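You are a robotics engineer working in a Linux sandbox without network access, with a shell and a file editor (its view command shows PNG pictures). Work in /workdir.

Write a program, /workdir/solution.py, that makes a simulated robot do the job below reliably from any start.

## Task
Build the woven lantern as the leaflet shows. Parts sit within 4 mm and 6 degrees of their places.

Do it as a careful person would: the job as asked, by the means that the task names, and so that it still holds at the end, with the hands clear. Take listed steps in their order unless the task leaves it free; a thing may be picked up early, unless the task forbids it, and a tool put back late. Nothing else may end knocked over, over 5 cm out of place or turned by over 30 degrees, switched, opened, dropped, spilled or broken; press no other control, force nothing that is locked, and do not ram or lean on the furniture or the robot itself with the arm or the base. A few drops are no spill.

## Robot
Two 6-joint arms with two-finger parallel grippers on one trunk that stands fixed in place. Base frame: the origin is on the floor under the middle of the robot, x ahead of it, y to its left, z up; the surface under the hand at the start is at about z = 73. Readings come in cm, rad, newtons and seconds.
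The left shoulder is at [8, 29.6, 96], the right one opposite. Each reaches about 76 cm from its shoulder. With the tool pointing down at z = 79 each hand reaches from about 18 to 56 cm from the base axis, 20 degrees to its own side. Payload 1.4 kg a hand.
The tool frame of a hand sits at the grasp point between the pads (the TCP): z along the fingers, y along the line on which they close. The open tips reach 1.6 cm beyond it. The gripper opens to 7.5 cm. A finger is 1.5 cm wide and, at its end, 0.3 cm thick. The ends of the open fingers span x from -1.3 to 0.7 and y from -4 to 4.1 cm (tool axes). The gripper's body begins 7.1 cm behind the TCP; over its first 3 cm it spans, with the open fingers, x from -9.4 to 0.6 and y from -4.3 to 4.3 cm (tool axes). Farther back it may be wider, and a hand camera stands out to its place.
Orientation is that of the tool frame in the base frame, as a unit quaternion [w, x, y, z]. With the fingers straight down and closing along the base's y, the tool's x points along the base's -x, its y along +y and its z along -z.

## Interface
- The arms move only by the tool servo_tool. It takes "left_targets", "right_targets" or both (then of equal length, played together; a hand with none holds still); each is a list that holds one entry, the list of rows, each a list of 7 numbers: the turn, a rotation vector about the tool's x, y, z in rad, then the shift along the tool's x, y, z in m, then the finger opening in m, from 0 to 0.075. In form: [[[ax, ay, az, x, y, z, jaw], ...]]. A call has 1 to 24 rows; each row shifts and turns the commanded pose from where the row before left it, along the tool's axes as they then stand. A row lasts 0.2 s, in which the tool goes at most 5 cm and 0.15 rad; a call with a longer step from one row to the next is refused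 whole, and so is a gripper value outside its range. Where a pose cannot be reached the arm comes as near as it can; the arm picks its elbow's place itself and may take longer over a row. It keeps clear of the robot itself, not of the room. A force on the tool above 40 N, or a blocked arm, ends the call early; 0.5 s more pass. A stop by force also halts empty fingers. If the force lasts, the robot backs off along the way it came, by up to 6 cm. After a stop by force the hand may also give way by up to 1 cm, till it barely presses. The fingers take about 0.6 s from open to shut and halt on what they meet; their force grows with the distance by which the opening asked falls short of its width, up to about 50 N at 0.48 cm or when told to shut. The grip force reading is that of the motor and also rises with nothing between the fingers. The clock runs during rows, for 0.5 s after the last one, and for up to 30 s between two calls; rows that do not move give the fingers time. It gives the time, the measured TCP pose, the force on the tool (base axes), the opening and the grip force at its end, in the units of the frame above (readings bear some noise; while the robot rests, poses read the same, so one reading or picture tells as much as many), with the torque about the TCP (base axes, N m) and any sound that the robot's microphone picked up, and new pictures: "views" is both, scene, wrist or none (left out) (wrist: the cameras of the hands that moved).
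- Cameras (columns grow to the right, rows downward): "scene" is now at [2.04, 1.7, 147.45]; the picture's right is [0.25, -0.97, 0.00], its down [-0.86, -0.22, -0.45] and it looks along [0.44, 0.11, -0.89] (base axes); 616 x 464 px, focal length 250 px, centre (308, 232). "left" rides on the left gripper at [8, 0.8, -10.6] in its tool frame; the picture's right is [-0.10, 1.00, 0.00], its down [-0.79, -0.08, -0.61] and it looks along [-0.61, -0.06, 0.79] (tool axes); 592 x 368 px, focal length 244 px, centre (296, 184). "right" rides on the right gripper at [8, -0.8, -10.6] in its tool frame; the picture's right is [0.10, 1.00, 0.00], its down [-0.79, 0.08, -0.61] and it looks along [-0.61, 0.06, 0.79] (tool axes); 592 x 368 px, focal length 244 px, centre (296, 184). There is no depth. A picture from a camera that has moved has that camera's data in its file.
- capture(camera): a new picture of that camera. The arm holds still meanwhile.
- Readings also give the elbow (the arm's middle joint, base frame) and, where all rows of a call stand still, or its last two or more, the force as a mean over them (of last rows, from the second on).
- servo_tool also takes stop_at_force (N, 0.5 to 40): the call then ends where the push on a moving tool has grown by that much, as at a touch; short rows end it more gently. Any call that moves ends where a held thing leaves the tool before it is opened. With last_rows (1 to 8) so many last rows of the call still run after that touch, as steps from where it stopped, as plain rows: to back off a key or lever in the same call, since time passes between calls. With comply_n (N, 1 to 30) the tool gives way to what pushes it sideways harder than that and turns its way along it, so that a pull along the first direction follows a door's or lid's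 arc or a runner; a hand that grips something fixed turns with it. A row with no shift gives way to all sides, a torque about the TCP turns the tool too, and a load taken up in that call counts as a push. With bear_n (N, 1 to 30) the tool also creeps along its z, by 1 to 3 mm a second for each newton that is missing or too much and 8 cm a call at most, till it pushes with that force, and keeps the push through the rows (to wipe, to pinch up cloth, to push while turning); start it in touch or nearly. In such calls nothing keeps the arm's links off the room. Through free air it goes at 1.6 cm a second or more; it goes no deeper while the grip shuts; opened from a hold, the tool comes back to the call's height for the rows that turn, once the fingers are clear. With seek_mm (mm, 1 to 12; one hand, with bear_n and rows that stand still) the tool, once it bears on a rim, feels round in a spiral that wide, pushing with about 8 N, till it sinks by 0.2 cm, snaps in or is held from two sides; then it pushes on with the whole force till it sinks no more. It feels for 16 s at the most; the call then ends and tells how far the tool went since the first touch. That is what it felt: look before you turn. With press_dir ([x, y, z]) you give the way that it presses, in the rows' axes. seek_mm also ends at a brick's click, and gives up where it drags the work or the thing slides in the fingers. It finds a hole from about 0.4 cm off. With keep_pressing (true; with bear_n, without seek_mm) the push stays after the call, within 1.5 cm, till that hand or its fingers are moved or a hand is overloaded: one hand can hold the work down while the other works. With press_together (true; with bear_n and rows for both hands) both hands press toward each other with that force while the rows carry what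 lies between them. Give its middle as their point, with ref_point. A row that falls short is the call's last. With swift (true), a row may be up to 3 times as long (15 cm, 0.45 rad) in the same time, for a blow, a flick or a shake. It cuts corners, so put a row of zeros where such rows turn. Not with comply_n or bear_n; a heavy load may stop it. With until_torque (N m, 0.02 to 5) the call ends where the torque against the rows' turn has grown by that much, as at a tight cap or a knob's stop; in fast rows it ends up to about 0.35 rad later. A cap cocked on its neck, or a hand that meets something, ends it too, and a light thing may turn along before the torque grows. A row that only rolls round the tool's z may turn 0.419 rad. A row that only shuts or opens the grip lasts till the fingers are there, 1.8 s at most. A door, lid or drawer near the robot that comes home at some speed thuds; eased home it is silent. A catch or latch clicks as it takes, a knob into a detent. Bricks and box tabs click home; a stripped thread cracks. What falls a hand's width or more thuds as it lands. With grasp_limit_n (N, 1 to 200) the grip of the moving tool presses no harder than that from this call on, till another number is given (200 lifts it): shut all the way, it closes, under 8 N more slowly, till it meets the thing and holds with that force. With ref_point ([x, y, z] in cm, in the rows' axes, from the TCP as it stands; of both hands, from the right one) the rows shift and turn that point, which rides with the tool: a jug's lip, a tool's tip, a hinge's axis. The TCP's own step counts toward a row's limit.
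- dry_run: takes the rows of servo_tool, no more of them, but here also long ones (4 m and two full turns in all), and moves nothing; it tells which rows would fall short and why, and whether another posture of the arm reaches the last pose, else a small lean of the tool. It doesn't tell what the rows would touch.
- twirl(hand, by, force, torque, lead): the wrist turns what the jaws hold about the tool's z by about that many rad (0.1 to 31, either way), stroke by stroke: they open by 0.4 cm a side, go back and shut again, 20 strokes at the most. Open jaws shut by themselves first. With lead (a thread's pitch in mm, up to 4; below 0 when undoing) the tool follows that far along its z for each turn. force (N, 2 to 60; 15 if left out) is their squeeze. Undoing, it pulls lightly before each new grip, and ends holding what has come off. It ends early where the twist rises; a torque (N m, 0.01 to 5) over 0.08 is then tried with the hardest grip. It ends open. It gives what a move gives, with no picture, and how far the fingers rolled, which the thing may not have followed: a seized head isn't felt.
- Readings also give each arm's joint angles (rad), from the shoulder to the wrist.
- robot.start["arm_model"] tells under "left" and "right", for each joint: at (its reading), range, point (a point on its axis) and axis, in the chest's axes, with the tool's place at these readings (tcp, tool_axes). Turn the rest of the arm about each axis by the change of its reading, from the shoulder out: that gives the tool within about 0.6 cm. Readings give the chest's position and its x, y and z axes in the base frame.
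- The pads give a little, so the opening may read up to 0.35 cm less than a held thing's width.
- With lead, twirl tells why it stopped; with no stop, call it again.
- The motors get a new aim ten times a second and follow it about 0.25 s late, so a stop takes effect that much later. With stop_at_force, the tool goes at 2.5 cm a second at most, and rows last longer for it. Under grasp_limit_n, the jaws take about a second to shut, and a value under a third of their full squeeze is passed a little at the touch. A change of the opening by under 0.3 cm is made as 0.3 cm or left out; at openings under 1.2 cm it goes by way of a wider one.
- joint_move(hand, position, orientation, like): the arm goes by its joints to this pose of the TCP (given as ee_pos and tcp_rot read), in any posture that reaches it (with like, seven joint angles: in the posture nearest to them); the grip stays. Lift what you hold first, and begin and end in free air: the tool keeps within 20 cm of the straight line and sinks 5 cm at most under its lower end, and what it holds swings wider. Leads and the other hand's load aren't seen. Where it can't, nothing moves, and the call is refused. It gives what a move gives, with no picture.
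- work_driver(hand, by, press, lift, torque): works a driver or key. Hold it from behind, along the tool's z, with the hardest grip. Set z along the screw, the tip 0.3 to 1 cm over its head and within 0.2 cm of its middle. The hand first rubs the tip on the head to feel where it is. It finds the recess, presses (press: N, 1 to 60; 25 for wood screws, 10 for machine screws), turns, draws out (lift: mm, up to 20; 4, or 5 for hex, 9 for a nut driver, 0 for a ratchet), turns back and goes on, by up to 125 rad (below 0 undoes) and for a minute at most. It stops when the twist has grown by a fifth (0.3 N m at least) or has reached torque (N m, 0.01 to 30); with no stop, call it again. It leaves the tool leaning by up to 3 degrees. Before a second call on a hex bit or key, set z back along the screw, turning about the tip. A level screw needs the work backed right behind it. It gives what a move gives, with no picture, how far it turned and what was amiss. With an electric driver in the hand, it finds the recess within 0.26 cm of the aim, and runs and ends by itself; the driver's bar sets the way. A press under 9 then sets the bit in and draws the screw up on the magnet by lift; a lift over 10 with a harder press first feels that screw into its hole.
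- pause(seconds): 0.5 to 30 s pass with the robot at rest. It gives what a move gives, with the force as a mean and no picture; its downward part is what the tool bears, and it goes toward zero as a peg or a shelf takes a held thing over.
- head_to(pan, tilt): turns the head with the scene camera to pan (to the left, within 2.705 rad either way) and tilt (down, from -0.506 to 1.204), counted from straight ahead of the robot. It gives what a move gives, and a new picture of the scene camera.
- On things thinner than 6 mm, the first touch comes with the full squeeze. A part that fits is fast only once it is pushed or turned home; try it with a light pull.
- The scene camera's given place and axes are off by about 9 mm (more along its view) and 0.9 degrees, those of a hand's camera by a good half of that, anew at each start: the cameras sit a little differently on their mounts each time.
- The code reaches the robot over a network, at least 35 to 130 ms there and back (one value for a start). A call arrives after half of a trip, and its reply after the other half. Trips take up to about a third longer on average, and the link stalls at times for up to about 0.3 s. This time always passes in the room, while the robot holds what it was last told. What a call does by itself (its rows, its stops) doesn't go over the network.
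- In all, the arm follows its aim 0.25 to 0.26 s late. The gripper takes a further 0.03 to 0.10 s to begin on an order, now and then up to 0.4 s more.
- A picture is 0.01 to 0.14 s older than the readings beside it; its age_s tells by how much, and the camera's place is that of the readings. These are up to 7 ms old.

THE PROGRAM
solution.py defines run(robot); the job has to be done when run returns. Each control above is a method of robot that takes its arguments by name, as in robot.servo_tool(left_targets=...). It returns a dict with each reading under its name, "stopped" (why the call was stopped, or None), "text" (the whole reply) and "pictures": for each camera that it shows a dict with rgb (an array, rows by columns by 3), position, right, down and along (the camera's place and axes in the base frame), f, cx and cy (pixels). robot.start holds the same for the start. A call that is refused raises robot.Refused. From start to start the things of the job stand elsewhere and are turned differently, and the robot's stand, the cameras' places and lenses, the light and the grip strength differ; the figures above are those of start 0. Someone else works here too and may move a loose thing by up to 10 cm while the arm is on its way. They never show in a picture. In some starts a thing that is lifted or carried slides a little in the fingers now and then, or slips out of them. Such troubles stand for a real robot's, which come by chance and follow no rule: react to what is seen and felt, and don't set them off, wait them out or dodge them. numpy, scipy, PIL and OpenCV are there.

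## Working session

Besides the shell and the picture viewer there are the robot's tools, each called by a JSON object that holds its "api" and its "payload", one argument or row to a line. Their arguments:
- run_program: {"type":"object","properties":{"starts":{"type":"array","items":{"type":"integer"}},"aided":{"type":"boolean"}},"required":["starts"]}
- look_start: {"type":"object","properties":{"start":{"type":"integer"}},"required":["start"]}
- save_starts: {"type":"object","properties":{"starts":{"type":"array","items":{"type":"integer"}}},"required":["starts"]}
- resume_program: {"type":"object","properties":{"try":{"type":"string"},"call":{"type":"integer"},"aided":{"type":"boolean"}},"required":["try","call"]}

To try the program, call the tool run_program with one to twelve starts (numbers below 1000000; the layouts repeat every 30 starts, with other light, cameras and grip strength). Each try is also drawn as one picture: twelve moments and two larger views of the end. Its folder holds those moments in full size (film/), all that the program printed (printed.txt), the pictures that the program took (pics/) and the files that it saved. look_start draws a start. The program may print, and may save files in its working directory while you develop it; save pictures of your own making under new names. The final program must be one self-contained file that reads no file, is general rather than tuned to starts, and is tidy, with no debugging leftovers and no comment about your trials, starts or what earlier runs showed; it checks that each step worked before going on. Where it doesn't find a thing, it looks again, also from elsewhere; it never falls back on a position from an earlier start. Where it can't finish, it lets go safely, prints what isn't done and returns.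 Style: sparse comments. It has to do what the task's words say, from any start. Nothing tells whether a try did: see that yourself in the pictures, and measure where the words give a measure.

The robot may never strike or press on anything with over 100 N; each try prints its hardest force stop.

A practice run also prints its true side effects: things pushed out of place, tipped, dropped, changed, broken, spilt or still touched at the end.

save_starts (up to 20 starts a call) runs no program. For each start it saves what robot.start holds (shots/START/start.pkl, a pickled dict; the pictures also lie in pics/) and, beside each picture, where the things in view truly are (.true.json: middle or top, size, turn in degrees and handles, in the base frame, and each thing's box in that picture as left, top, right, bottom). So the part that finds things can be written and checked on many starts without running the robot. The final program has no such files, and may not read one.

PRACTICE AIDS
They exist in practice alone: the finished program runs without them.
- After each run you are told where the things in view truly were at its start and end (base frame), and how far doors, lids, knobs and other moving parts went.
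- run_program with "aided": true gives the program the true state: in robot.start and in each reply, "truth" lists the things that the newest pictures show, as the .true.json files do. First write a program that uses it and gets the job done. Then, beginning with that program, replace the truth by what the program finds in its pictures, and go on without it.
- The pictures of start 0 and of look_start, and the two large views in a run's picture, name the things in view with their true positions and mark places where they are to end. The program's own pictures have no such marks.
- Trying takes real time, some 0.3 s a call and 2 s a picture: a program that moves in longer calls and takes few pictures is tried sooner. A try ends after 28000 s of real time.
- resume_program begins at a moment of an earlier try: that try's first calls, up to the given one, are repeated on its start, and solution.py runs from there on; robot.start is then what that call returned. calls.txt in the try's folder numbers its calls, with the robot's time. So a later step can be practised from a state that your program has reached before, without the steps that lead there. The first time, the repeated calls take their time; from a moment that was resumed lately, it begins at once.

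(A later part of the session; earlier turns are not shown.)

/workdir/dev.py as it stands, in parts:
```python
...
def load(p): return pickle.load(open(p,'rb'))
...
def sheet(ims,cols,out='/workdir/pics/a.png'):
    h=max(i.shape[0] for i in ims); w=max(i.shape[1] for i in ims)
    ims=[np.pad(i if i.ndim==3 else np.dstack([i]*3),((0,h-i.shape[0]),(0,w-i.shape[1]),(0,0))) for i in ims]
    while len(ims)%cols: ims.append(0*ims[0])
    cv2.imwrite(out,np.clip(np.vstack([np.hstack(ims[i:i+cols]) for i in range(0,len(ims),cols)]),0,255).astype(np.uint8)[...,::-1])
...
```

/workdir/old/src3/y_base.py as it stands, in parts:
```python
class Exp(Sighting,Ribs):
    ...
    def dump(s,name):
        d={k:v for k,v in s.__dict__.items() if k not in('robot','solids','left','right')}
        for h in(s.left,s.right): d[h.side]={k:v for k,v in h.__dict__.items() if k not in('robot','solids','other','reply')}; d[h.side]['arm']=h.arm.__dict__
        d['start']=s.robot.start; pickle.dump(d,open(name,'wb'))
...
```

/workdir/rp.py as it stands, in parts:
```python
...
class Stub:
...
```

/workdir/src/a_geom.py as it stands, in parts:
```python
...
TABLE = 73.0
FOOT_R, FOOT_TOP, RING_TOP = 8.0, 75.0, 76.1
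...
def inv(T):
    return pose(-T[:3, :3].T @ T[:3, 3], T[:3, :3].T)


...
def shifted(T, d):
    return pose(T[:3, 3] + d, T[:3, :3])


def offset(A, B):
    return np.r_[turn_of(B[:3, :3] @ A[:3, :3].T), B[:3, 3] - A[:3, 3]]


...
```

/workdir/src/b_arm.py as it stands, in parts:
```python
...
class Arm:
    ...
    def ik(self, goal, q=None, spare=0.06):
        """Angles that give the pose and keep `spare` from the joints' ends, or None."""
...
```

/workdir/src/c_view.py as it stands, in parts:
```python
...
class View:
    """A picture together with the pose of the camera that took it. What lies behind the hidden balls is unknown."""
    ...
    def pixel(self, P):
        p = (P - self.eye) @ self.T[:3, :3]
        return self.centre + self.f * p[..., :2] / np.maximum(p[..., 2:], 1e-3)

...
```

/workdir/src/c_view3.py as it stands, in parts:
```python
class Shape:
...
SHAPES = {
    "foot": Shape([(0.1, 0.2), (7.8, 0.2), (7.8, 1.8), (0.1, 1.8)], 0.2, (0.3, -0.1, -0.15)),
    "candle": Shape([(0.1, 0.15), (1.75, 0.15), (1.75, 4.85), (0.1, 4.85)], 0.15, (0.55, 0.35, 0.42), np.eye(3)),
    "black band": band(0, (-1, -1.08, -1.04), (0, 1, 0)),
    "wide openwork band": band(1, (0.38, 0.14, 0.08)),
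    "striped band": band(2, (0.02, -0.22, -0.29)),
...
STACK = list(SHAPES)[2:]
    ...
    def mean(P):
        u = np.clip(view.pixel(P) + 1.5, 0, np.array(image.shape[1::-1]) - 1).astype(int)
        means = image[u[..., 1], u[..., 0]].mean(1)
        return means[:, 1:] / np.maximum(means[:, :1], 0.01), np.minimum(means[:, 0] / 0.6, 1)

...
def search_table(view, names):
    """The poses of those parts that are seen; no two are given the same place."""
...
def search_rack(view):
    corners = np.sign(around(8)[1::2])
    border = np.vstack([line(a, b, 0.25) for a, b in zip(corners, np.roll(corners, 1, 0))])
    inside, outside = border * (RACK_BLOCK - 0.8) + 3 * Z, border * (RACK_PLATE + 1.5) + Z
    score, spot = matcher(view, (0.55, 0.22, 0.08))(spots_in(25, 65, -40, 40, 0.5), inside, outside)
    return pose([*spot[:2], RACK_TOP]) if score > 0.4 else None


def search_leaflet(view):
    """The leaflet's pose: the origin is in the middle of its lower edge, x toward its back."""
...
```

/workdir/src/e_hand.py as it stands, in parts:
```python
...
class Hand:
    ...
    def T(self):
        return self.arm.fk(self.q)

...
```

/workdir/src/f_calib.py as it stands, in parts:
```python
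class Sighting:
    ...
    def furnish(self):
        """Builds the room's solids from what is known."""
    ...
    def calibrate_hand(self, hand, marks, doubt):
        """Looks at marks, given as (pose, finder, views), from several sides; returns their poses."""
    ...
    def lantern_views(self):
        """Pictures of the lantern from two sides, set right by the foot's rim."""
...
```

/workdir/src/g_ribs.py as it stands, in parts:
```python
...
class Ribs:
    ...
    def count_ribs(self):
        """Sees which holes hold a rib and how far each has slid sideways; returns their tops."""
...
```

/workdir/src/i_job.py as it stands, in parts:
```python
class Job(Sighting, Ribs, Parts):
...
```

```bash
cd /workdir; cat src/x_log.py src/y_base.py src/z_apex.py; cat src/f_calib.py
```

```text
import pickle, traceback
np.set_printoptions(suppress=True,precision=2,linewidth=170)
OUT=[]
def log(*a):
    if not OUT: OUT.append(open('out.txt','w'))
    print(*a,file=OUT[0]); OUT[0].flush()
class Spy:
    def __init__(s,robot): s.r=robot; s.start=robot.start; s.Refused=robot.Refused; s.L=[robot.start]
    def __getattr__(s,n):
        def call(**k):
            r=getattr(s.r,n)(**k); s.L.append(r)
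            extra=[l for l in r['text'].split('\n') if l and not l.startswith(('left_','right_','chest','head','time','left joints','right joints','Picture','pictures','taken'))]
            if extra or r.get('stopped'): log('  #',len(s.L)-1,n,r.get('stopped'),[e[:200] for e in extra])
            return r
        return call
    def n(s): return len(s.L)-1
    def truth(s,name):
        for r in s.L[::-1]:
            t=[t for t in r.get('truth') or [] if name in t['name']]
            if t: return t
    def save(s): pickle.dump(s.L,open('log.pkl','wb'))
import os
final_run=run
def note(s,*a): log(s.robot.n(),*a)
Job.note=Hand.note=note
_attempt=Job.attempt
def attempt(s,step,*args):
    n=s.robot.n()
    if s.skip and step.__name__ in('get_bearings',) or step.__name__=='add_candle' and 'candle' in s.placed or s.skip and step.__name__=='add_ring' and args[0] in s.placed: return
    d={k:v for k,v in s.__dict__.items() if k not in('robot','solids','left','right','hands','skip')}
    for h in s.hands: d[h.side]={k:v for k,v in h.__dict__.items() if k not in('robot','solids','other','reply','as_read')}; d[h.side]['arm']=h.arm.__dict__
    STATES[n]=pickle.dumps(d); log(n,'STEP',step.__name__,*[a for a in args if isinstance(a,str)])
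    return _attempt(s,step,*args)
Job.attempt=attempt; Job.skip=False; STATES={}
_init=Job.__init__
def init(s,robot):
    if RESUME:
        old=pickle.load(open('/workdir/runs/%s/log.pkl'%RESUME[0],'rb'))[:RESUME[1]+1]; now=robot.start; robot.start=old[0]; robot.L=old
        _init(s,robot); STATES.update({k:v for k,v in pickle.load(open('/workdir/runs/%s/states.pkl'%RESUME[0],'rb')).items() if k<=RESUME[1]})
        d=pickle.loads(STATES[RESUME[1]])
        for h in s.hands:
            e=d.pop(h.side); h.arm.__dict__.update(e.pop('arm')); h.__dict__.update(e); h.take(now)
        s.__dict__.update(d); s.skip=True; s.furnish()
    else: _init(s,robot)
Job.__init__=init
def run(robot):
    robot=Spy(robot)
    try: final_run(robot)
    except Exception: log(traceback.format_exc()); print('EXC')
    robot.save(); pickle.dump(STATES,open('states.pkl','wb'))
def apex(self):
    hand=self.left; b=hand.arm.bearing(self.foot[:3,3]); opts=[]
    for z,yaw,tilt in itertools.product((105,107),np.arange(-2.25,2.3,.25),(-0.35,-0.5)):
        R=attitude(b+yaw,tilt); T=pose(self.foot[:3,3]*[1,1,0]+z*Z-R@hand.mount[:3,3],R)
        opts.append((0.1*abs(yaw)+0.02*(z-104),[T],T))
    T,room=hand.choose(opts,1.8,jaw=7.5)
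    if room>1.2: hand.go(T,margin=1.5,jaw=7.5,rest=1,picture=True)
    self.note('apex',room)
_ring=Job.add_ring
def add_ring(self,name):
    if name in('black band','crown'): apex(self)
    return _ring(self,name)
Job.add_ring=add_ring
_rib=Job.add_rib
def add_rib(self):
    _rib(self)
    if len(self.holes) in (3,6): apex(self); self.lantern_views()
Job.add_rib=add_rib
_tr=Job.true_ribs
def true_ribs(self):
    apex(self); _tr(self); return len(self.holes)==8
Job.true_ribs=true_ribs
class Sighting:
    """The steps that tell where the things and the hands truly are."""

    def furnish(self):
        """Builds the room's solids from what is known."""
        self.solids.clear()
        self.solids["table"] = lambda P: P[..., 2] - TABLE
        self.solids["sill"] = lambda P: 82 - P[..., 0]
        self.solids["leaflet"] = leaflet_solid(self.leaflet)
        self.solids["foot"] = drum(self.foot[:3, 3], FOOT_R, FOOT_TOP + 0.2)
        self.solids["ring"] = drum(self.foot[:3, 3], 2.4, RING_TOP + 5.7 * ("candle" in self.placed))
        self.solids["block"] = box(self.rack @ pose(-2.5 * Z), RACK_PLATE + 2.5 * Z)
        self.solids.update({("rack", slot): rib_solid(self.racked(slot)) for slot in self.slots})
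        self.solids.update({("rib", hole): rib_solid(self.planted(hole)) for hole in self.holes})
        self.solids.update({name: SHAPES[name].solid(self.seat(name)) for name in self.placed})
        self.solids.update({name: SHAPES[name].solid(T) for name, T in self.at.items()})

    def scene_views(self):
        for hand in self.hands:
            hand.park()
        for pan, tilt in ((0.25, 1.0), (0, 1.1), (0.5, 0.9)):
            picture = self.robot.head_to(pan=pan, tilt=tilt)["pictures"]["scene"]
            yield View(picture, shifted(View(picture).T, self.scene_error))

    def table_views(self, hidden=NO_BALLS):
        """The hands' pictures from all over the table, each with the spot that it is aimed at; the likeliest first."""
        likely = np.array([self.foot[:3, 3], *self.left.slips, *self.right.slips])[:, :2]
        spots = spots_in(22, 60, -66, 62, 18)
        for spot in sorted(spots, key=lambda spot: np.linalg.norm(spot[:2] - likely, axis=1).min()):
            hand = self.left if spot[1] > -20 else self.right
            self.ready(hand)
            if self.look_at(hand, spot, 0, 0.1, 22):
                yield hand.view(hidden), spot

    def get_bearings(self):
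        """Finds everything with the scene camera, then calibrates the left hand on the foot and the rack."""
        self.scene_error = np.zeros(3)
        for view in self.scene_views():
            found, rack, leaflet = search_table(view, SHAPES), search_rack(view), search_leaflet(view)
            if "foot" in found and rack is not None and leaflet is not None:
                break
        else:
            raise Trouble("the foot, the rack or the leaflet is not to be seen")
        self.foot, self.rack, self.leaflet = shifted(found.pop("foot"), (FOOT_TOP - TABLE) * Z), rack, leaflet
        self.at, seen = found, self.foot
        self.furnish()
        self.foot, self.rack = self.calibrate_hand(self.left, [
            (self.foot, find_foot, ((0, 0, 17), (0.7, 0.35, 14), (0, 0.6, 16), (-0.7, 0.35, 14))),
            (self.rack, find_rack, ((0, 0.3, 20), (0.5, 0.6, 19)))], [0.02, 1, 1])
        self.scene_error = offset(seen, self.foot)[3:]
        self.note("bearings", self.foot[:3, 3], self.rack[:3, 3], self.scene_error, list(found))
        self.leaflet = shifted(leaflet, self.scene_error)
        self.at = {name: shifted(T, self.scene_error) for name, T in found.items()}
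        self.furnish()

    def ready(self, hand):
        """Makes way for this hand, and calibrates it on the rack before its first use."""
        hand.other.park()
        if not hand.calibrated:
            views = (0, 0.15, 22), (0.7, 0.45, 19), (0, 0.7, 20), (-0.7, 0.45, 19)
            self.calibrate_hand(hand, [(self.rack, find_rack, views)], [0.002, 0.05, 0.05])

    def calibrate_hand(self, hand, marks, doubt):
        """Looks at marks, given as (pose, finder, views), from several sides; returns their poses."""
        fingers = fit_fingers(View(self.robot.start["pictures"][hand.side], hand.nominal_mount), hand.first_gap)
        hand.mount, sightings, poses = inv(fingers[0]) @ hand.nominal_mount, [], [mark[0] for mark in marks]
        for mark, (_, find, views) in enumerate(marks):
            for yaw, tilt, distance in views:
                if self.look_at(hand, poses[mark][:3, 3], yaw, tilt, distance):
                    view = hand.view()
                    T, information, quality = find(view, poses[mark])
                    self.note("sight", hand.side, mark, offset(poses[mark], T), quality)
                    if quality > 0.5:
                        sightings.append((mark, hand.read, view.T, T, information))
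                        fit = calibrate(hand.arm, hand.nominal_mount, fingers, sightings, poses, doubt)
                        hand.mount, poses, misfit = fit
            if 2 * sum(sighting[0] == mark for sighting in sightings) < len(views):
                raise Trouble("the hand's camera does not find the foot or the rack")
        self.note("zero", np.degrees(hand.arm.zero), hand.arm.shift, misfit)
        if misfit > 2.5:
            raise Trouble("the sightings do not agree")
        hand.calibrated = True
        return poses

    def lookout(self, hand, spot, yaw, tilt, distance, ignore=()):
        """Angles from which the hand's camera sees the spot well, as near as may be to the pose asked."""
        changes = np.mgrid[-1.6:1.61:0.4, -0.8:0.81:0.2, 0:13:4].reshape(3, -1).T
        screens = [solid for name, solid in self.solids.items() if isinstance(name, str) and name not in ignore]
        for swing, more, farther in changes[np.argsort(np.abs(changes) @ [1.1, 1.3, 0.07], kind="stable")]:
            R = attitude(hand.arm.bearing(spot) + yaw + swing + 0.3 * np.sin(2 * hand.retries), tilt + more)
            T = pose(spot - R @ [-2, 0, distance + farther], R)
            sight = line(spot + 2 * Z, (T @ hand.mount)[:3, 3], 1.0)[4:]
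            if min(solid(sight).min() for solid in screens) > 1 and PLATE(sight).min() > 3:
                q = hand.arm.ik(T, spare=0.1)
                if q is not None and hand.clearance(q, jaw=7.5) > (2 if hand.calibrated else 4):
                    return q
        return None

    def look_at(self, hand, *where):
        q = self.lookout(hand, *where)
        if q is not None:
            hand.travel(q, 1.8 if hand.calibrated else 3.5, jaw=7.5, rest=1, picture=True)
        return q is not None

    def locate(self, hand, name):
        """Takes a close look at a loose part, and further looks if it does not lie as it should."""
        near, views, score = self.at[name], [], 0
        for yaw, distance in ((0, 13), (0.8, 20), (-0.8, 20)):
            if score < 0.6 and self.look_at(hand, near[:3, 3], yaw, 0.3, distance, [name]):
                views.append(hand.view(NO_BALLS))
                T, score = find_part(views[-1], SHAPES[name], near, 4)
                self.note("locate", hand.side, name, offset(near, T)[3:], score)
        del self.at[name]
        if score < 0.6 and views:
            taken = [*self.at.values(), *map(self.seat, self.placed)]
            T, score = find_fallen_part(views, SHAPES[name], near, taken)
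            self.note("fallen", name, T[:3, 3], T[:3, 2], score)
        if score > 0.52:
            self.at[name] = T
        self.furnish()
        return name in self.at

    def survey(self, name=None):
        """Looks for all loose parts anew, and for the named one from other places too."""
        names = [other for other in list(SHAPES)[1:] if other not in self.placed]
        for view in itertools.chain(self.scene_views(), (view for view, _ in self.table_views())):
            found = search_table(view, names)
            free = lambda T: min(self.solids[thing](T[:3, 3] + Z) for thing in ("foot", "block", "leaflet")) > 0
            self.at.update({other: T for other, T in found.items() if free(T)})
            self.furnish()
            self.note("survey", {n: T[:2, 3] for n, T in found.items()})
            if name is None or name in self.at:
                return
            names = [name]
        raise Trouble(f"the {name} is nowhere to be seen")

    def lantern_views(self):
        """Pictures of the lantern from two sides, set right by the foot's rim."""
        hand, where = self.left, (0.3, 25, self.lantern())
        self.ready(hand)
        views = [hand.view(NO_BALLS) for yaw in (0.8, -0.8) if self.look_at(hand, self.foot[:3, 3], yaw, *where)]
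        foot, quality = anchor(views, self.foot, [self.solids[name] for name in self.placed])
        self.note("anchor", offset(self.foot, foot)[3:5], round(quality, 2))
        if len(views) < 2 or quality < 0.2:
            raise Trouble("the foot is not in its place")
        self.foot = foot
        self.furnish()
        return views

    def apex_view(self):
        """A picture from the point that the ribs lean toward."""
        hand, options = self.left, []
        self.ready(hand)
        for z, yaw, tilt in itertools.product((106.5, 108, 109.5), np.arange(-2.25, 2.3, 0.25), (-0.28, -0.35, -0.5)):
            R = attitude(hand.arm.bearing(self.foot[:3, 3]) + yaw, tilt)
            T = pose([*self.foot[:2, 3], z] - R @ hand.mount[:3, 3], R)
            options.append((0.1 * abs(yaw) + 0.02 * abs(z - 108) + 0.2 * abs(tilt + 0.35), [T], T))
        T, room = hand.choose(options, 2.2, jaw=7.5)
        if room < 1.2:
            raise Trouble("the lantern cannot be seen from above")
        hand.go(T, jaw=7.5, rest=1, picture=True)
        return hand.view()

    def refind_foot(self):
        """Looks for the foot round its last place. Once a band hides its holes, only its rim is to be trusted."""
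        self.ready(self.left)
        bare = len(self.placed) < 2
        for yaw in (0, 0.7, -0.7):
            if self.look_at(self.left, self.foot[:3, 3], yaw, 0.3, 20, self.lantern()):
                T, _, quality = find_foot(self.left.view(), self.foot, 11)
                self.note("foot", offset(self.foot, turned_like(T, self.foot)), quality)
                if quality > (0.4 if bare else 0.2):
                    facing = turned_like(T, self.foot) if bare else self.foot
                    self.foot = pose([*T[:2, 3], FOOT_TOP], turn(heading(facing[:3, 0]) * Z))
                    self.furnish()
                    return self.count_ribs() if bare else self.lantern_views()
        raise Trouble("the foot is not to be seen")
```

```bash
cd /workdir; cat src/e_hand.py
```

```text
PARKED, WAITING = np.array([[-1.4, 0.02, 1.68, 1.4, 1.57, 0], [-0.62, 0.12, 1.55, 1.18, 1.57, 0]])
NO_BALLS = np.zeros((0, 4))
PLATE, MAST = box(pose([0, 0, 83]), [15.2, 42.2, 2.5]), rod(85 * Z, 150 * Z, 4.5)
PLATE_EDGE = np.array([(x, y, 85, 1.5) for x in (15, 13, 11) for y in range(-42, 43)])
COARSE_HAND = np.array([(0, 0, -0.5, 2.5), (-3, 0, -4, 4), (-4.4, 0, -8, 6.8), (-4.4, 0, -15, 4), (7, 0, -12, 3.5)])


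class Hand:
    """Moves one arm in true poses and keeps it clear of the room's solids."""

    def __init__(self, robot, side, solids):
        self.robot, self.side, self.solids = robot, side, solids
        self.arm, self.as_read = Arm(robot.start, side), Arm(robot.start, side)
        self.take(robot.start)
        self.aim, self.jaw, self.first_gap = self.read, 7.5, self.gap
        self.table = table_colour(robot.start["pictures"][side])
        self.nominal_mount = inv(self.arm.fk(self.read)) @ View(robot.start["pictures"][side]).T
        self.mount, self.other, self.calibrated = self.nominal_mount, None, False
        self.holds, self.left_at, self.slips, self.retries = None, {}, [], 0
        self.hold(None, None)

    def hold(self, name, held):
        """Notes what is in the fingers, and its pose in the tool frame; or where it has left them."""
        if self.holds and not name:
            self.left_at[self.holds] = pose([*(self.T @ self.held)[:2, 3], TABLE])
        self.holds, self.held = name, held
        self.load = NO_BALLS if name is None else rib_balls(held) if name == "rib" else SHAPES[name].balls(held)

    def check_hold(self):
        if self.holds and abs(self.gap - self.jaw) < 0.25:
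            name = self.holds
            self.slips.append(apply(self.T, self.load[:, :3]).mean(0))
            self.hold(None, None)
            raise Trouble(f"the {name} is not in the fingers")

    def take(self, reply):
        self.reply = reply
        self.read = np.array(reply[self.side + "_joint angles"])[JOINTS]
        self.gap = reply[self.side + "_finger_gap"]
        self.force = np.array(reply[self.side + "_contact_force"])

    @property
    def q(self):
        return self.arm.true_angles(self.read)

    @property
    def T(self):
        return self.arm.fk(self.q)

    def clearance(self, q, ignore=(), jaw=None, load=None):
        jaw = self.gap if jaw is None else jaw
        if load is None:
            load = self.load if self.holds else swept_balls(jaw)
        riders = np.vstack([hand_balls(jaw), load])
        P, radii = self.arm.balls(q, riders)
        solids = [solid for name, solid in self.solids.items() if name not in ignore]
        if "arm" not in ignore:
            solids.append(cloud(*self.other.arm.balls(self.other.q, np.vstack([COARSE_HAND, self.other.load[::3]]))))
        room = np.min([(solid(P) - radii).min(-1) for solid in solids], 0)
        return np.minimum(room, self.from_body(q, riders))

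    def from_body(self, q, riders):
        """How far the hand is from the trunk and the upper arm, less what the robot itself keeps clear."""
        T, joints, _ = self.as_read.skeleton(q - self.arm.zero)
        P, joints = apply(T, riders[:, :3]), joints[..., None, :]
        shoulder = rod(self.arm.point[0] - 6 * Z, self.arm.point[0] + 3 * Z, 3.8)
        upper_arm = rod(joints[..., 1, :, :], joints[..., 2, :, :], 3.8)
        return np.min([(part(P) - riders[:, 3]).min(-1) for part in (PLATE, MAST, shoulder, upper_arm)], 0) - 1.7

    def play(self, aims, jaw=None, step=4.5, rest=0, picture=False, **options):
        """Runs through commanded joint angles. The jaws close at the outset, but open only at the end."""
        jaw = self.jaw if jaw is None or self.holds else jaw
        rows, last, on_the_way, self.jaw = [], self.aim, min(jaw, self.jaw), jaw
        for aim in aims:
            aim = np.clip(aim, *(self.arm.range + [0.01, -0.01]).T)
            fine = self.arm.fk(np.linspace(last, aim, 9))
            sizes = np.linalg.norm([offset(a, b).reshape(2, 3) for a, b in zip(fine, fine[1:])], axis=2)
            poses = self.arm.fk(np.linspace(last, aim, int(8 * np.max(sizes / [min(0.135, step / 20), step])) + 2))
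            rows += [offset(pose(), inv(a) @ b) * [1, 1, 1, 0.01, 0.01, 0.01] for a, b in zip(poses, poses[1:])]
            last = aim
        rows = [[*map(float, row), on_the_way / 100] for row in rows]
        rows += [[0] * 6 + [jaw / 100]] * max(rest, 3 * (jaw > on_the_way))
        for i in range(0, len(rows), 24):
            views = "wrist" if picture and i + 24 >= len(rows) else "none"
            self.take(self.robot.servo_tool(**{self.side + "_targets": [rows[i:i + 24]]}, views=views, **options))
            self.aim = self.read
            self.check_hold()
            short = "out of reach" in self.reply["text"]
            if self.reply["stopped"] or short and np.abs((last - self.read) * LEVER).max() > 2:
                raise Trouble(f"the {self.side} arm was held up")
            self.aim = self.read if short else last

    def travel(self, q, margin=2.0, jaw=None, **options):
        """Goes to these angles round whatever stands in the way, the slower the nearer it comes to things."""
        low, high = (self.arm.range + [0.15, -0.15]).T
        clearance = lambda q: self.clearance(q, jaw=self.gap if jaw is None else min(jaw, self.gap))
        way, aims = shortest_way(self.q, q, clearance, margin, low, high), []
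        for a, b in zip(way, way[1:]):
            fine = line(a * LEVER, b * LEVER, 0.5) / LEVER
            speed = np.clip(0.8 * ndimage.minimum_filter1d(clearance(fine), 7), 1.5, 4.5)
            aims += [*fine[:-1][np.diff(np.cumsum(0.5 / speed).astype(int)) > 0], b, b]
        self.play([self.arm.read_angles(aim) for aim in aims], jaw, **options)

    def glide(self, goal, **options):
        """Goes straight to a pose."""
        start, q, aims = self.T, self.q, []
        lead, way = self.aim - self.read, offset(start, goal)
        for u in line(0, 1, 1.5 / (np.linalg.norm(way * [20, 20, 20, 1, 1, 1]) + 0.1))[1:]:
            reached = self.arm.ik(nudged(start, u * way), q, -0.01)
            if reached is not None:
                q = reached
                aims.append(self.arm.read_angles(q) + lead * (1 - u))
        if reached is None:
            raise Trouble("a pose is out of reach")
        self.play(aims, **options)

    def nudge(self, move, **options):
        """Moves the command by a small turn about the TCP and a shift."""
        T, P, A = self.arm.skeleton(self.q)
        J = np.r_[A.T, np.cross(A, T[:3, 3] - P).T] * [[20], [20], [20], [1], [1], [1]]
        dq = np.linalg.solve(J.T @ J + 0.5 * np.eye(6), J.T @ (move * [20, 20, 20, 1, 1, 1]))
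        self.play([self.aim + dq], **options)

    def correction(self, goal, point):
        """The step that brings a point of the tool to its place in the goal; its attitude matters less."""
        T = self.T
        spin = offset(T, goal)[:3]
        spin *= max(0, 1 - 0.006 / (np.linalg.norm(spin) + 1e-9))
        return np.r_[spin, apply(goal, point) - apply(T, point) - np.cross(spin, T[:3, :3] @ point)]

    def settle(self, goal, within=0.2, point=np.zeros(3), tries=4):
        """Brings a point of the tool to its place in the goal, unless the hand has come to rest on something."""
        for _ in range(tries):
            if np.linalg.norm(apply(goal, point) - apply(self.T, point)) < within:
                break
            if self.arm.fk(self.read)[2, 3] - self.arm.fk(self.aim)[2, 3] > (0.55 if self.force[2] > 2.5 else 1.1):
                self.note("rests", apply(goal, point) - apply(self.T, point), self.force)
                return self.ease()
            self.nudge(0.8 * self.correction(goal, point))

    def ease(self):
        self.play([(self.aim + self.read) / 2])

    def shove(self, goal, point, way):
        """Brings a point of the tool up to its place in the goal, in ever shorter steps along this way."""
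        for _ in range(7):
            left = (apply(goal, point) - apply(self.T, point)) @ way
            if left < 0.07:
                break
            self.nudge(0.6 * (self.correction(shifted(goal, -left * way), point) + np.r_[0, 0, 0, left * way]))

    def judge(self, poses, ignore=(), jaw=None, load=None):
        """The least clearance over these poses, from the joints' ends too, or None if one is out of reach."""
        qs = [None]
        for T in poses:
            qs.append(self.arm.ik(T, qs[-1]))
            if qs[-1] is None:
                return None
        qs = np.array(qs[1:])
        from_ends = np.abs((qs - self.arm.zero)[..., None] - self.arm.range)
        return min(self.clearance(qs, ignore, jaw, load).min(), 12 * from_ends.min())

    def choose(self, options, enough, ignore=(), jaw=None, load=None):
        """From (cost, poses, result) options, the result with the best clearance less cost, and that clearance.

        The costs are shaken up for each retry, so that what has failed is tried in another way.
        """
        best, random = (-np.inf, None, -np.inf), np.random.default_rng(self.retries)
        options = [(cost + 0.25 * random.random() * (self.retries > 1), *rest) for cost, *rest in options]
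        for cost, poses, result in sorted(options, key=lambda option: option[0]):
            if enough - cost <= best[0]:
                break
            room = self.judge(poses, ignore, jaw, load)
            if room is not None and min(room, enough) - cost > best[0]:
                best = min(room, enough) - cost, result, room
        return best[1:]

    def go(self, goal, **options):
        q = self.arm.ik(goal)
        if q is None:
            raise Trouble("a pose is out of reach")
        self.travel(q, **options)

    def seize(self, jaw, most=5):
        """Moves the fingers till they meet something before the given opening; if that fails, they go back."""
        before = self.jaw
        try:
            self.play([], jaw, rest=3)
            if not 0.3 < abs(self.gap - jaw) < most:
                raise Trouble("the fingers have missed")
        except Trouble:
            self.let_go(before)
            raise

    def let_go(self, jaw):
        self.hold(None, None)
        self.play([], jaw, rest=3)

    def rise(self, shift, **options):
        """Backs off by a shift; the hand swings outward at the end of its reach, and gives way to the trunk."""
        axis, own = np.cross(level(self.arm.bearing(self.T[:3, 3])), Z), hand_balls(self.gap)
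        for ahead, swing in itertools.product((0, 1, 2.5, 5), (0, 0.05, 0.1, 0.2, 0.3)):
            goal = nudged(self.T, np.r_[swing * axis, shift + ahead * X])
            q = self.arm.ik(goal, self.q, 0.03)
            if q is not None and self.from_body(q, own) > 0.1:
                return self.glide(goal, step=1.5, **options)

    def park(self):
        """Goes out of the way; with a load, only as far as the table lies under it."""
        place = WAITING if self.holds else PARKED
        if np.abs(self.read - place).max() > 0.1:
            self.travel(self.arm.true_angles(place))

    def view(self, hidden=None):
        """The newest picture; with hidden balls given, the robot is masked as well."""
        pictures = self.reply["pictures"]
        if self.side not in pictures:
            pictures = self.robot.capture(camera=self.side)["pictures"]
        hidden = () if hidden is None else np.vstack([hidden, PLATE_EDGE, moved(hand_balls(self.gap), self.T)])
        return View(pictures[self.side], self.T @ self.mount, self.table, hidden)

    def own_view(self, hidden=None):
        """The same in the tool frame."""
        view = self.view(hidden)
        view.T = self.mount
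        return view
```

```bash
cd /workdir; sed -n 660,846p runs/051_start312/calls.txt | awk '{printf "%s:%s:%s ", $1,$2,substr($4,1,5)} END{print ""}'; cat runs/051_start312/pics/731_left.json | head -c 1500; echo; ls runs/051_start312/pics | grep png | tr '\n' ' '; cat runs/051_start312/printed.txt; cat dev.py; cat rp.py
```

```text
660:1237.8:servo 661:1238.8:servo 662:1239.8:servo 663:1243.7:servo 664:1245.1:servo 665:1245.8:servo 666:1246.6:servo 667:1247.4:servo 668:1249.2:servo 669:1250.0:servo 670:1250.7:servo 671:1251.5:servo 672:1252.3:servo 673:1253.3:servo 674:1259.6:servo 675:1262.0:servo 676:1267.8:servo 677:1270.6:servo 678:1272.0:servo 679:1272.7:servo 680:1273.5:servo 681:1274.3:servo 682:1275.1:servo 683:1276.5:servo 684:1277.2:servo 685:1278.0:servo 686:1278.8:servo 687:1279.6:servo 688:1280.4:servo 689:1281.3:servo 690:1284.3:servo 691:1285.7:servo 692:1286.5:servo 693:1287.3:servo 694:1288.0:servo 695:1289.4:servo 696:1290.2:servo 697:1291.0:servo 698:1291.8:servo 699:1292.5:servo 700:1293.5:servo 701:1294.5:servo 702:1298.2:servo 703:1299.6:servo 704:1300.4:servo 705:1301.2:servo 706:1301.9:servo 707:1302.7:servo 708:1304.5:servo 709:1305.3:servo 710:1306.1:servo 711:1306.9:servo 712:1307.8:servo 713:1314.2:servo 714:1316.5:servo 715:1322.3:servo 716:1324.5:servo 717:1326.1:servo 718:1326.9:servo 719:1327.7:servo 720:1328.6:servo 721:1329.4:servo 722:1330.6:servo 723:1331.4:servo 724:1332.1:servo 725:1332.9:servo 726:1333.7:servo 727:1334.5:servo 728:1335.5:servo 729:1338.8:servo 730:1340.2:servo 731:1341.0:servo 732:1341.7:servo 733:1342.5:servo 734:1343.9:servo 735:1344.7:servo 736:1345.4:servo 737:1346.2:servo 738:1347.2:servo 739:1353.5:servo 740:1355.4:servo 741:1361.2:servo 742:1363.4:servo 743:1364.8:servo 744:1365.6:servo 745:1366.3:servo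 746:1367.1:servo 747:1368.5:servo 748:1369.3:servo 749:1370.0:servo 750:1370.8:servo 751:1371.6:servo 752:1372.4:servo 753:1373.5:servo 754:1376.8:servo 755:1378.2:servo 756:1379.0:servo 757:1379.7:servo 758:1380.5:servo 759:1381.3:servo 760:1382.9:servo 761:1383.6:servo 762:1384.4:servo 763:1385.2:servo 764:1386.0:servo 765:1386.9:servo 766:1393.4:servo 767:1396.2:servo 768:1402.2:servo 769:1404.2:servo 770:1405.5:servo 771:1406.3:servo 772:1407.1:servo 773:1407.8:servo 774:1409.2:servo 775:1410.0:servo 776:1410.8:servo 777:1411.6:servo 778:1412.3:servo 779:1413.4:servo 780:1420.0:servo 781:1422.5:servo 782:1428.5:servo 783:1431.3:servo 784:1432.7:servo 785:1433.7:servo 786:1434.4:servo 787:1435.2:servo 788:1436.0:servo 789:1437.4:servo 790:1438.2:servo 791:1438.9:servo 792:1439.7:servo 793:1440.5:servo 794:1441.3:servo 795:1442.2:servo 796:1448.9:servo 797:1451.7:servo 798:1457.5:servo 799:1459.5:servo 800:1460.9:servo 801:1461.7:servo 802:1462.4:servo 803:1463.2:servo 804:1464.0:servo 805:1465.4:servo 806:1466.2:servo 807:1467.0:servo 808:1467.7:servo 809:1468.5:servo 810:1469.7:servo 811:1476.3:servo 812:1479.3:servo 813:1484.4:servo 814:1486.5:servo 815:1487.7:servo 816:1488.9:servo 817:1489.7:servo 818:1490.4:servo 819:1496.4:servo 820:1498.0:servo 821:1502.9:servo 822:1504.3:servo 823:1505.0:servo 824:1505.8:servo 825:1506.6:servo 826:1507.4:servo 827:1508.2:servo 828:1509.7:servo 829:1510.9:servo 830:1514.5:servo 831:1518.6:servo 832:1524.6:servo 833:1525.6:servo 834:1526.6:servo 835:1527.3:servo 836:1528.1:servo 837:1528.9:servo 838:1529.7:servo 839:1531.1:servo 840:1534.9:servo 841:1539.0:servo 842:1542.1:servo 843:1547.7:servo 844:1550.9:servo 845:1552.2:servo 846:1553.7:servo 
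{"position": [47.16, 12.15, 107.03], "right": [0.5973, -0.8, -0.0571], "down": [-0.7432, -0.5789, 0.3355], "along": [-0.3015, -0.158, -0.9403], "f": 244.1, "cx": 296.0, "cy": 184.0, "age_s": 0.034}
000_left.png 000_right.png 000_scene.png 007_scene.png 008_left.png 010_left.png 011_left.png 013_left.png 014_left.png 016_left.png 020_right.png 022_right.png 024_right.png 025_right.png 027_right.png 029_right.png 033_right.png 036_right.png 046_left.png 047_left.png 050_left.png 052_left.png 068_left.png 069_left.png 075_left.png 099_left.png 100_left.png 107_left.png 120_left.png 133_left.png 149_left.png 161_left.png 184_left.png 186_left.png 193_left.png 205_left.png 229_left.png 233_right.png 240_left.png 241_left.png 250_left.png 275_left.png 280_right.png 287_left.png 288_left.png 300_left.png 311_left.png 332_left.png 335_right.png 343_left.png 344_left.png 355_left.png 372_left.png 377_right.png 386_left.png 387_left.png 396_left.png 414_left.png 418_right.png 427_left.png 428_left.png 438_left.png 455_left.png 457_left.png 459_left.png 462_left.png 463_left.png 472_left.png 473_left.png 474_left.png 475_left.png 482_left.png 483_left.png 493_left.png 494_left.png 504_left.png 505_left.png 506_left.png 507_left.png 510_left.png 512_left.png 519_left.png 520_left.png 530_left.png 531_left.png 532_left.png 533_left.png 537_scene.png 539_left.png 540_left.png 541_left.png 542_left.png 543_left.png 547_left.png 549_left.png 559_left.png 560_left.png 568_left.png 569_left.png 570_left.png 571_left.png 576_left.png 578_left.png 588_left.png 589_left.png 596_left.png 597_left.png 598_left.png 682_left.png 731_left.png 771_left.png 798_left.png 825_left.png 839_left.png 856_left.png 871_left.png 872_left.png 873_left.png 879_left.png 880_left.png 890_left.png 891_left.png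 900_left.png 901_left.png Trying again: the narrow openwork band is not under the hand.
Not finished: all parts are on, but 1 ribs stand askew.
import pickle,time,glob,sys,os
for _f in sorted(glob.glob('/workdir/src/[a-w]_*.py')): exec(compile(open(_f).read(),_f,'exec'))
np.set_printoptions(suppress=True,precision=2,linewidth=170)
def load(p): return pickle.load(open(p,'rb'))
def q2R(q): return Rotation.from_quat([q[1],q[2],q[3],q[0]]).as_matrix()
def sheet(ims,cols,out='/workdir/pics/a.png'):
    h=max(i.shape[0] for i in ims); w=max(i.shape[1] for i in ims)
    ims=[np.pad(i if i.ndim==3 else np.dstack([i]*3),((0,h-i.shape[0]),(0,w-i.shape[1]),(0,0))) for i in ims]
    while len(ims)%cols: ims.append(0*ims[0])
    cv2.imwrite(out,np.clip(np.vstack([np.hstack(ims[i:i+cols]) for i in range(0,len(ims),cols)]),0,255).astype(np.uint8)[...,::-1])
def dots(im,u,s=1,col=(255,0,255),r=1):
    for q in np.reshape(u,(-1,2)):
        if np.all(np.abs(q)<5000): cv2.circle(im,(int((q[0]+.5)*s),int((q[1]+.5)*s)),r,col,-1)
    return im
from dev import *
class Stub:
    class Refused(Exception): pass
class Run:
    def __init__(s,name):
        s.L=load('/workdir/runs/%s/log.pkl'%name); s.S=load('/workdir/runs/%s/states.pkl'%name); s.name=name
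        s.lines=open('/workdir/runs/%s/out.txt'%name).read().split('\n')
    def calls(s,word): return [int(l.split()[0]) for l in s.lines if len(l.split())>1 and l.split()[0].isdigit() and l.split(None,1)[1].startswith(word)]
    def job(s,n,state=None):
        r=Stub(); r.start=s.L[0]; J=Job(r); J.note=lambda *a: print('   ',*a)
        k=max(k for k in s.S if k<=n) if state is None else state
        d=pickle.loads(s.S[k])
        for h in J.hands:
            e=d.pop(h.side); h.arm.__dict__.update(e.pop('arm')); h.__dict__.update(e); h.take(s.L[n])
        J.__dict__.update(d)
        if isinstance(J.holes,set): J.holes={h:0 for h in J.holes}
        if k: J.furnish()
        return J
    def truth(s,n,name):
        for r in s.L[n::-1]:
            t=[t for t in r.get('truth') or [] if name in t['name']]
            if t: return t
```

```bash
cd /workdir; cat src/b_arm.py; sed -n 1,60p src/a_geom.py
```

```text
JOINTS = [0, 1, 3, 4, 5, 6]
LEVER = np.array([45, 45, 35, 25, 25, 12.0])
FINGER_Z = np.array([-5.8, -4.5, -3, -2, -1.2, -0.5, 0.5, 1.2, 1.6])
FINGER_THICK = np.array([2.3, 1.97, 1.35, 0.92, 0.62, 0.51, 0.33, 0.2, 0.2])
FINGER_BACK = np.array([-9.4, -6.9, -4.9, -3.8, -3.1, -2.6, -1.6, -0.9, -0.7])
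FINGER_FRONT = 0.66


def hand_balls(gap):
    """Balls (x, y, z, radius) in the tool frame that fill the gripper."""
    balls = []
    for z in (1.35, 0.8, 0.2, -0.5, -1.3, -2.2, -3.2, -4.2, -5.2):
        thick = np.interp(z, FINGER_Z, FINGER_THICK)
        r = max(thick / 2, 0.17)
        for x in line(FINGER_FRONT - r, np.interp(z, FINGER_Z, FINGER_BACK) + r, max(0.7, 2 * r)):
            balls += [(x, s * (gap / 2 + r), z, r) for s in (-1, 1)]
    wide = max(4.3, gap / 2 + 2.3) - 1
    balls += [(x, y, z, 1) for x in line(-8.4, -0.4, 2.1) for y in line(-wide, wide, 2.3) for z in (-6.8, -8.6)]
    balls += [(-4.4, 0, z, 3.1) for z in (-12, -15, -18)]
    balls += [(x, 0, z, 1.2) for x, z in ((0, -13), (2.5, -13), (5, -12.6))]
    return np.array(balls + [(7.9, y, -12.3, 1.9) for y in (-0.6, 0.6)])


def swept_balls(gap):
    """Balls round the space between the fingers, which they sweep as they open."""
    edge = (0, 1.1), (-1.2, 0.2), (-2.3, -0.9), (-3.6, -2.2), (-5.2, -3.6), (0.2, -0.5), (0.2, -2.1), (0.2, -3.7)
    return np.array([(x, y, z, 0.4) for x, z in edge for y in line(-gap / 2, gap / 2, 2)[1:-1]]).reshape(-1, 4)


class Arm:
    """Kinematics of one arm. Its angles q are true ones: the readings plus the calibrated errors."""

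    def __init__(self, start, side):
        model, chest = start["arm_model"][side], np.array(start["chest position"])
        self.at, self.range = np.array(model["at"])[JOINTS], np.array(model["range"])[JOINTS]
        self.range[2, 0] = 0.29  # just short of the stretched elbow
        self.point, self.axis = np.array(model["point"])[JOINTS] + chest, unit(np.array(model["axis"])[JOINTS])
        self.tool0 = pose(model["tcp"] + chest, turn(turn_of(np.array(model["tool_axes"]).T)))
        self.cross = np.cross(np.eye(3), self.axis[:, None])
        self.zero, self.sag, self.shift = np.zeros(6), np.zeros(6), np.zeros(3)

    def links(self, q):
        a = (np.asarray(q) - self.at)[..., None, None]
        L = np.zeros(a.shape[:-2] + (4, 4))
        R = np.eye(3) + np.sin(a) * self.cross + (1 - np.cos(a)) * (self.cross @ self.cross)
        L[..., :3, :3], L[..., :3, 3], L[..., 3, 3] = R, self.point - np.einsum("...ij,...j", R, self.point), 1
        L[..., 0, :3, 3] += self.shift
        for i in range(1, 6):
            L[..., i, :, :] = L[..., i - 1, :, :] @ L[..., i, :, :]
        return L

    def fk(self, q):
        return self.links(q)[..., 5, :, :] @ self.tool0

    def skeleton(self, q):
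        L = self.links(q)
        R = L[..., :3, :3]
        points = np.einsum("...ij,...j", R, self.point) + L[..., :3, 3]
        return L[..., 5, :, :] @ self.tool0, points, np.einsum("...ij,...j", R, self.axis)

    def weight(self, q):
        """Gravity's torque on each joint in N m."""
        T, P, A = self.skeleton(q)
        masses = (P[2], 1.2, 2), (P[3], 1.0, 3), (P[4], 0.5, 4), (apply(T, [-4.4, 0, -11]), 0.9, 6)
        return sum(0.098 * m * np.sum(np.cross(Z, c - P) * A, 1) * (np.arange(6) < n) for c, m, n in masses)

    def true_angles(self, read):
        return read + self.zero + self.sag * self.weight(read)

    def read_angles(self, q):
        return q - self.zero - self.sag * self.weight(q - self.zero)

    def bearing(self, p):
        return heading(np.asarray(p)[:2] - self.point[0, :2])

    def distance(self, T):
        return np.linalg.norm(T[:3, 3] - self.point[0])

    def ik(self, goal, q=None, spare=0.06):
        """Angles that give the pose and keep `spare` from the joints' ends, or None."""
        if q is None:
            q = np.array([self.axis[0, 2] * self.bearing(goal[:3, 3]), 0.4, 1.5, 0.9, np.pi / 2, 0])
        low, high = (self.range + self.zero[:, None] + [spare, -spare]).T
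        low[2] += 2 * spare
        for _ in range(40):
            T, P, A = self.skeleton(q)
            e = offset(T, goal) * [20, 20, 20, 1, 1, 1]
            if np.abs(e).max() < 0.005:
                return q
            J = np.r_[20 * A.T, np.cross(A, T[:3, 3] - P).T]
            dq = np.linalg.solve(J.T @ J + 0.3 * np.eye(6), J.T @ e)
            q, before = np.clip(q + dq * min(1, 0.5 / np.abs(dq).max()), low, high), q
            if np.abs(q - before).max() < 1e-5:
                break
        return None

    def balls(self, q, tool_balls):
        """Centres and radii of balls that fill the forearm, the wrist and what rides on the tool."""
        T, P, A = self.skeleton(q)
        elbow, wrist, bend = P[..., 2, :], P[..., 3, :], P[..., 4, :]
        out = A[..., 4, :]
        limb = [(elbow + u * (wrist - elbow), 4.8 - 1.3 * u) for u in np.linspace(0, 1, 6)]
        limb += [(bend, 3.6), (bend + 3 * out, 3.6), ((bend + wrist) / 2, 3.6), (bend - 4 * out, 3.2)]
        centres = np.stack([c for c, _ in limb], -2)
        return np.concatenate([centres, apply(T, tool_balls[:, :3])], -2), np.r_[[r for _, r in limb], tool_balls[:, 3]]


"""Builds the woven lantern. Lengths are in cm, poses are 4x4 matrices in the base frame."""
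import itertools

import cv2
import numpy as np
from scipy import ndimage
from scipy.optimize import least_squares, linear_sum_assignment
from scipy.sparse.csgraph import dijkstra
from scipy.spatial.transform import Rotation

TABLE = 73.0
FOOT_R, FOOT_TOP, RING_TOP = 8.0, 75.0, 76.1
HOLE_CIRCLE, HOLE_R, HOLE_DEPTH = 6.15, 0.49, 1.5
LEAN = np.radians(10)
RIB_R, RIB_LEN, RIB_TOP = 0.4, 18.1, 91.3
RACK_TOP, RACK_DEPTH = 76.45, 2.95
RACK_BLOCK, RACK_PLATE = np.array([4.34, 8.23, 0]), np.array([4.64, 9.52, 0])
RACK_HOLES = np.array([(x, y, 0) for x in (-2.5, 2.5) for y in (-6.3, -2.1, 2.1, 6.3)])
LEAFLET_UP = np.array([0.45, 0, 0.893])
X, Y, Z = np.eye(3)


class Trouble(Exception):
    """A step did not work."""


def unit(v):
    return v / np.linalg.norm(v, axis=-1, keepdims=True)


def turn(v):
    return Rotation.from_rotvec(v).as_matrix()


def turn_of(R):
    return Rotation.from_matrix(R).as_rotvec()


def pose(p=(0, 0, 0), R=np.eye(3)):
    T = np.eye(4)
    T[:3, :3], T[:3, 3] = R, p
    return T


def inv(T):
    return pose(-T[:3, :3].T @ T[:3, 3], T[:3, :3].T)


def apply(T, P):
    return np.asarray(P) @ np.swapaxes(T[..., :3, :3], -1, -2) + (T[..., None, :3, 3] if T.ndim > 2 else T[:3, 3])


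def nudged(T, v):
    """T turned about its own origin by v[:3] and shifted by v[3:], both along the outer axes."""
    return pose(T[:3, 3] + v[3:], turn(v[:3]) @ T[:3, :3])


def shifted(T, d):
    return pose(T[:3, 3] + d, T[:3, :3])
```

```bash
cd /workdir; cat > re312.py <<'EOF'
from rp import *
import json
D='/workdir/runs/051_start312/pics/'
def pic(n):
    j=json.load(open(D+n+'.json')); j['rgb']=cv2.imread(D+n+'.png')[...,::-1].copy(); return j
start=load('shots/312/start.pkl')
for c in ('left','right','scene'): start['pictures'][c]['rgb']=pic('000_'+c)['rgb']
r=Stub(); r.start=start; J=Job(r); J.note=lambda *a: print('   ',*a)
h=J.left
def put(n):
    p=pic(n); q=h.as_read.ik(View(p).T@inv(h.nominal_mount),spare=-0.05)
    h.read=q; h.reply={'pictures':{'left':p}}; h.gap=7.5
view=View(pic('007_scene'))
found, rack, leaflet = search_table(view, SHAPES), search_rack(view), search_leaflet(view)
J.foot, J.rack, J.leaflet = shifted(found.pop("foot"), (FOOT_TOP - TABLE) * Z), rack, leaflet
seen=J.foot
seq=iter(['008_left','010_left','011_left','013_left','014_left','016_left'])
def look_at(hand,*a): put(next(seq)); return True
J.look_at=look_at
J.foot,J.rack=J.calibrate_hand(h,[(J.foot, find_foot, ((0, 0, 17), (0.7, 0.35, 14), (0, 0.6, 16), (-0.7, 0.35, 14))),(J.rack, find_rack, ((0, 0.3, 20), (0.5, 0.6, 19)))], [0.02, 1, 1])
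J.scene_error=offset(seen,J.foot)[3:]; J.leaflet=shifted(leaflet,J.scene_error)
J.at={'crown':shifted(found['crown'],J.scene_error)}
J.slots=set(); J.holes={i:0 for i in range(8)}; J.placed=['candle']+STACK[:-1]; J.furnish()
print(J.foot)
seq=iter(['597_left','598_left']); J.ready=lambda h:None
try: J.lantern_views()
except Exception as e: print(repr(e))
print(J.foot)
ims=[]
for n in ['596','682','731','771','798','825','839','856','871']:
    put(n+'_left'); J.apex_view=lambda: h.view()
    try:
        tops=J.count_ribs()
    except Exception as e: print(n,repr(e)); continue
    v=h.view(); P=np.array(list(tops.values())); u=v.pixel(P); c=u.mean(0).astype(int)
    print(n,'rad',np.linalg.norm((P-J.foot[:3,3])[:,:2],axis=1))
    im=pic(n+'_left')['rgb']; im=cv2.resize(im[c[1]-70:c[1]+70,c[0]-70:c[0]+70],None,fx=3,fy=3,interpolation=cv2.INTER_CUBIC)
    for k,uu in zip(tops,u): cv2.putText(im,str(k),tuple(((uu-c+70)*3).astype(int)+[-5,5]),0,0.5,(0,0,255),1)
    cv2.putText(im,n,(5,20),0,0.6,(255,0,0),2)
    ims.append(im)
    if n=='731':
        d={k:v for k,v in J.__dict__.items() if k not in('robot','solids','left','right','hands','skip','note','look_at','ready','apex_view')}
        for hh in J.hands: d[hh.side]={k:v for k,v in hh.__dict__.items() if k not in('robot','solids','other','reply','as_read')}; d[hh.side]['arm']=hh.arm.__dict__
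        os.makedirs('runs/fake312',exist_ok=True); pickle.dump({0:pickle.dumps(d)},open('runs/fake312/states.pkl','wb')); pickle.dump([start],open('runs/fake312/log.pkl','wb'))
sheet(ims,3)
EOF
python3 re312.py
```

```text
    sight left 0 [ 0.01  0.04  0.76 -2.56 -0.47 -0.09] 0.9953488372093023
    sight left 0 [-0.   -0.   -0.   -0.   -0.03  0.05] 0.9285714285714286
    sight left 0 [-0.    0.01  0.78  0.05  0.06 -0.38] 0.8839285714285714
    sight left 0 [-0.    0.    0.79 -0.08 -0.01 -0.05] 0.9196428571428571
    sight left 1 [-0.01 -0.01  0.01 -0.03  0.21  0.11] 0.8671328671328671
    sight left 1 [-0.   -0.   -0.   -0.08  0.03  0.13] 0.7916666666666666
    zero [ 0.01 -0.    0.   -2.48  1.2  -0.49] [-0.73  0.01  0.25] 0.5812672991100534
[[ 1.    0.03  0.   46.92]
 [-0.03  1.    0.   11.69]
 [ 0.    0.    1.   75.  ]
 [ 0.    0.    0.    1.  ]]
    anchor [ 0.11 -0.07] 0.0
Trouble('the foot is not in its place')
[[ 1.    0.03  0.   46.92]
 [-0.03  1.    0.   11.69]
 [ 0.    0.    1.   75.  ]
 [ 0.    0.    0.    1.  ]]
    count [1, 2, 3, 4, 6, 7] [ 0.78  0.15 -0.15  0.32 -1.1  -1.17]
596 rad [2.58 2.68 2.66 2.61 2.9  2.8 ]
    count [0, 1, 2, 3, 4, 5, 6, 7] [-0.79 -0.65  0.44  0.16  0.24 -0.    0.13  0.47]
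682 rad [2.67 2.69 2.78 2.69 2.52 2.46 2.48 2.79]
    count [0, 1, 2, 3, 4, 5, 6, 7] [ 0.93 -0.13  0.02  0.63  0.25 -0.    0.16  0.79]
731 rad [2.81 2.66 2.8  2.72 2.52 2.46 2.48 2.81]
    count [0, 1, 2, 3, 4, 5, 6, 7] [ 0.93 -0.13  0.1   0.26  0.37 -0.    0.2   0.42]
771 rad [2.8  2.64 2.76 2.63 2.53 2.49 2.53 2.66]
    count [0, 1, 2, 3, 4, 5, 6, 7] [ 0.9  -0.17  0.19  0.35  0.4  -0.02  0.18  0.87]
798 rad [2.83 2.67 2.76 2.63 2.53 2.46 2.49 2.76]
    count [0, 1, 2, 3, 4, 5, 6, 7] [ 0.91 -0.16  0.28  0.37  0.39 -0.03 -0.1   0.17]
825 rad [2.83 2.67 2.76 2.61 2.53 2.46 2.48 2.58]
    count [0, 1, 2, 3, 4, 5, 6, 7] [ 0.88 -0.18  0.28  0.39  0.37 -0.04 -0.06  0.18]
839 rad [2.83 2.67 2.8  2.61 2.53 2.44 2.44 2.56]
    count [0, 1, 2, 3, 4, 5, 6, 7] [ 0.88 -0.18  0.35  0.47  0.41 -0.04 -0.1  -0.41]
856 rad [2.82 2.64 2.77 2.62 2.53 2.46 2.52 2.58]
    count [0, 1, 2, 3, 4, 5, 6, 7] [ 0.89 -0.19  0.35  0.49  0.41 -0.04 -0.05 -0.41]
871 rad [2.74 2.61 2.73 2.62 2.57 2.49 2.48 2.55]
```

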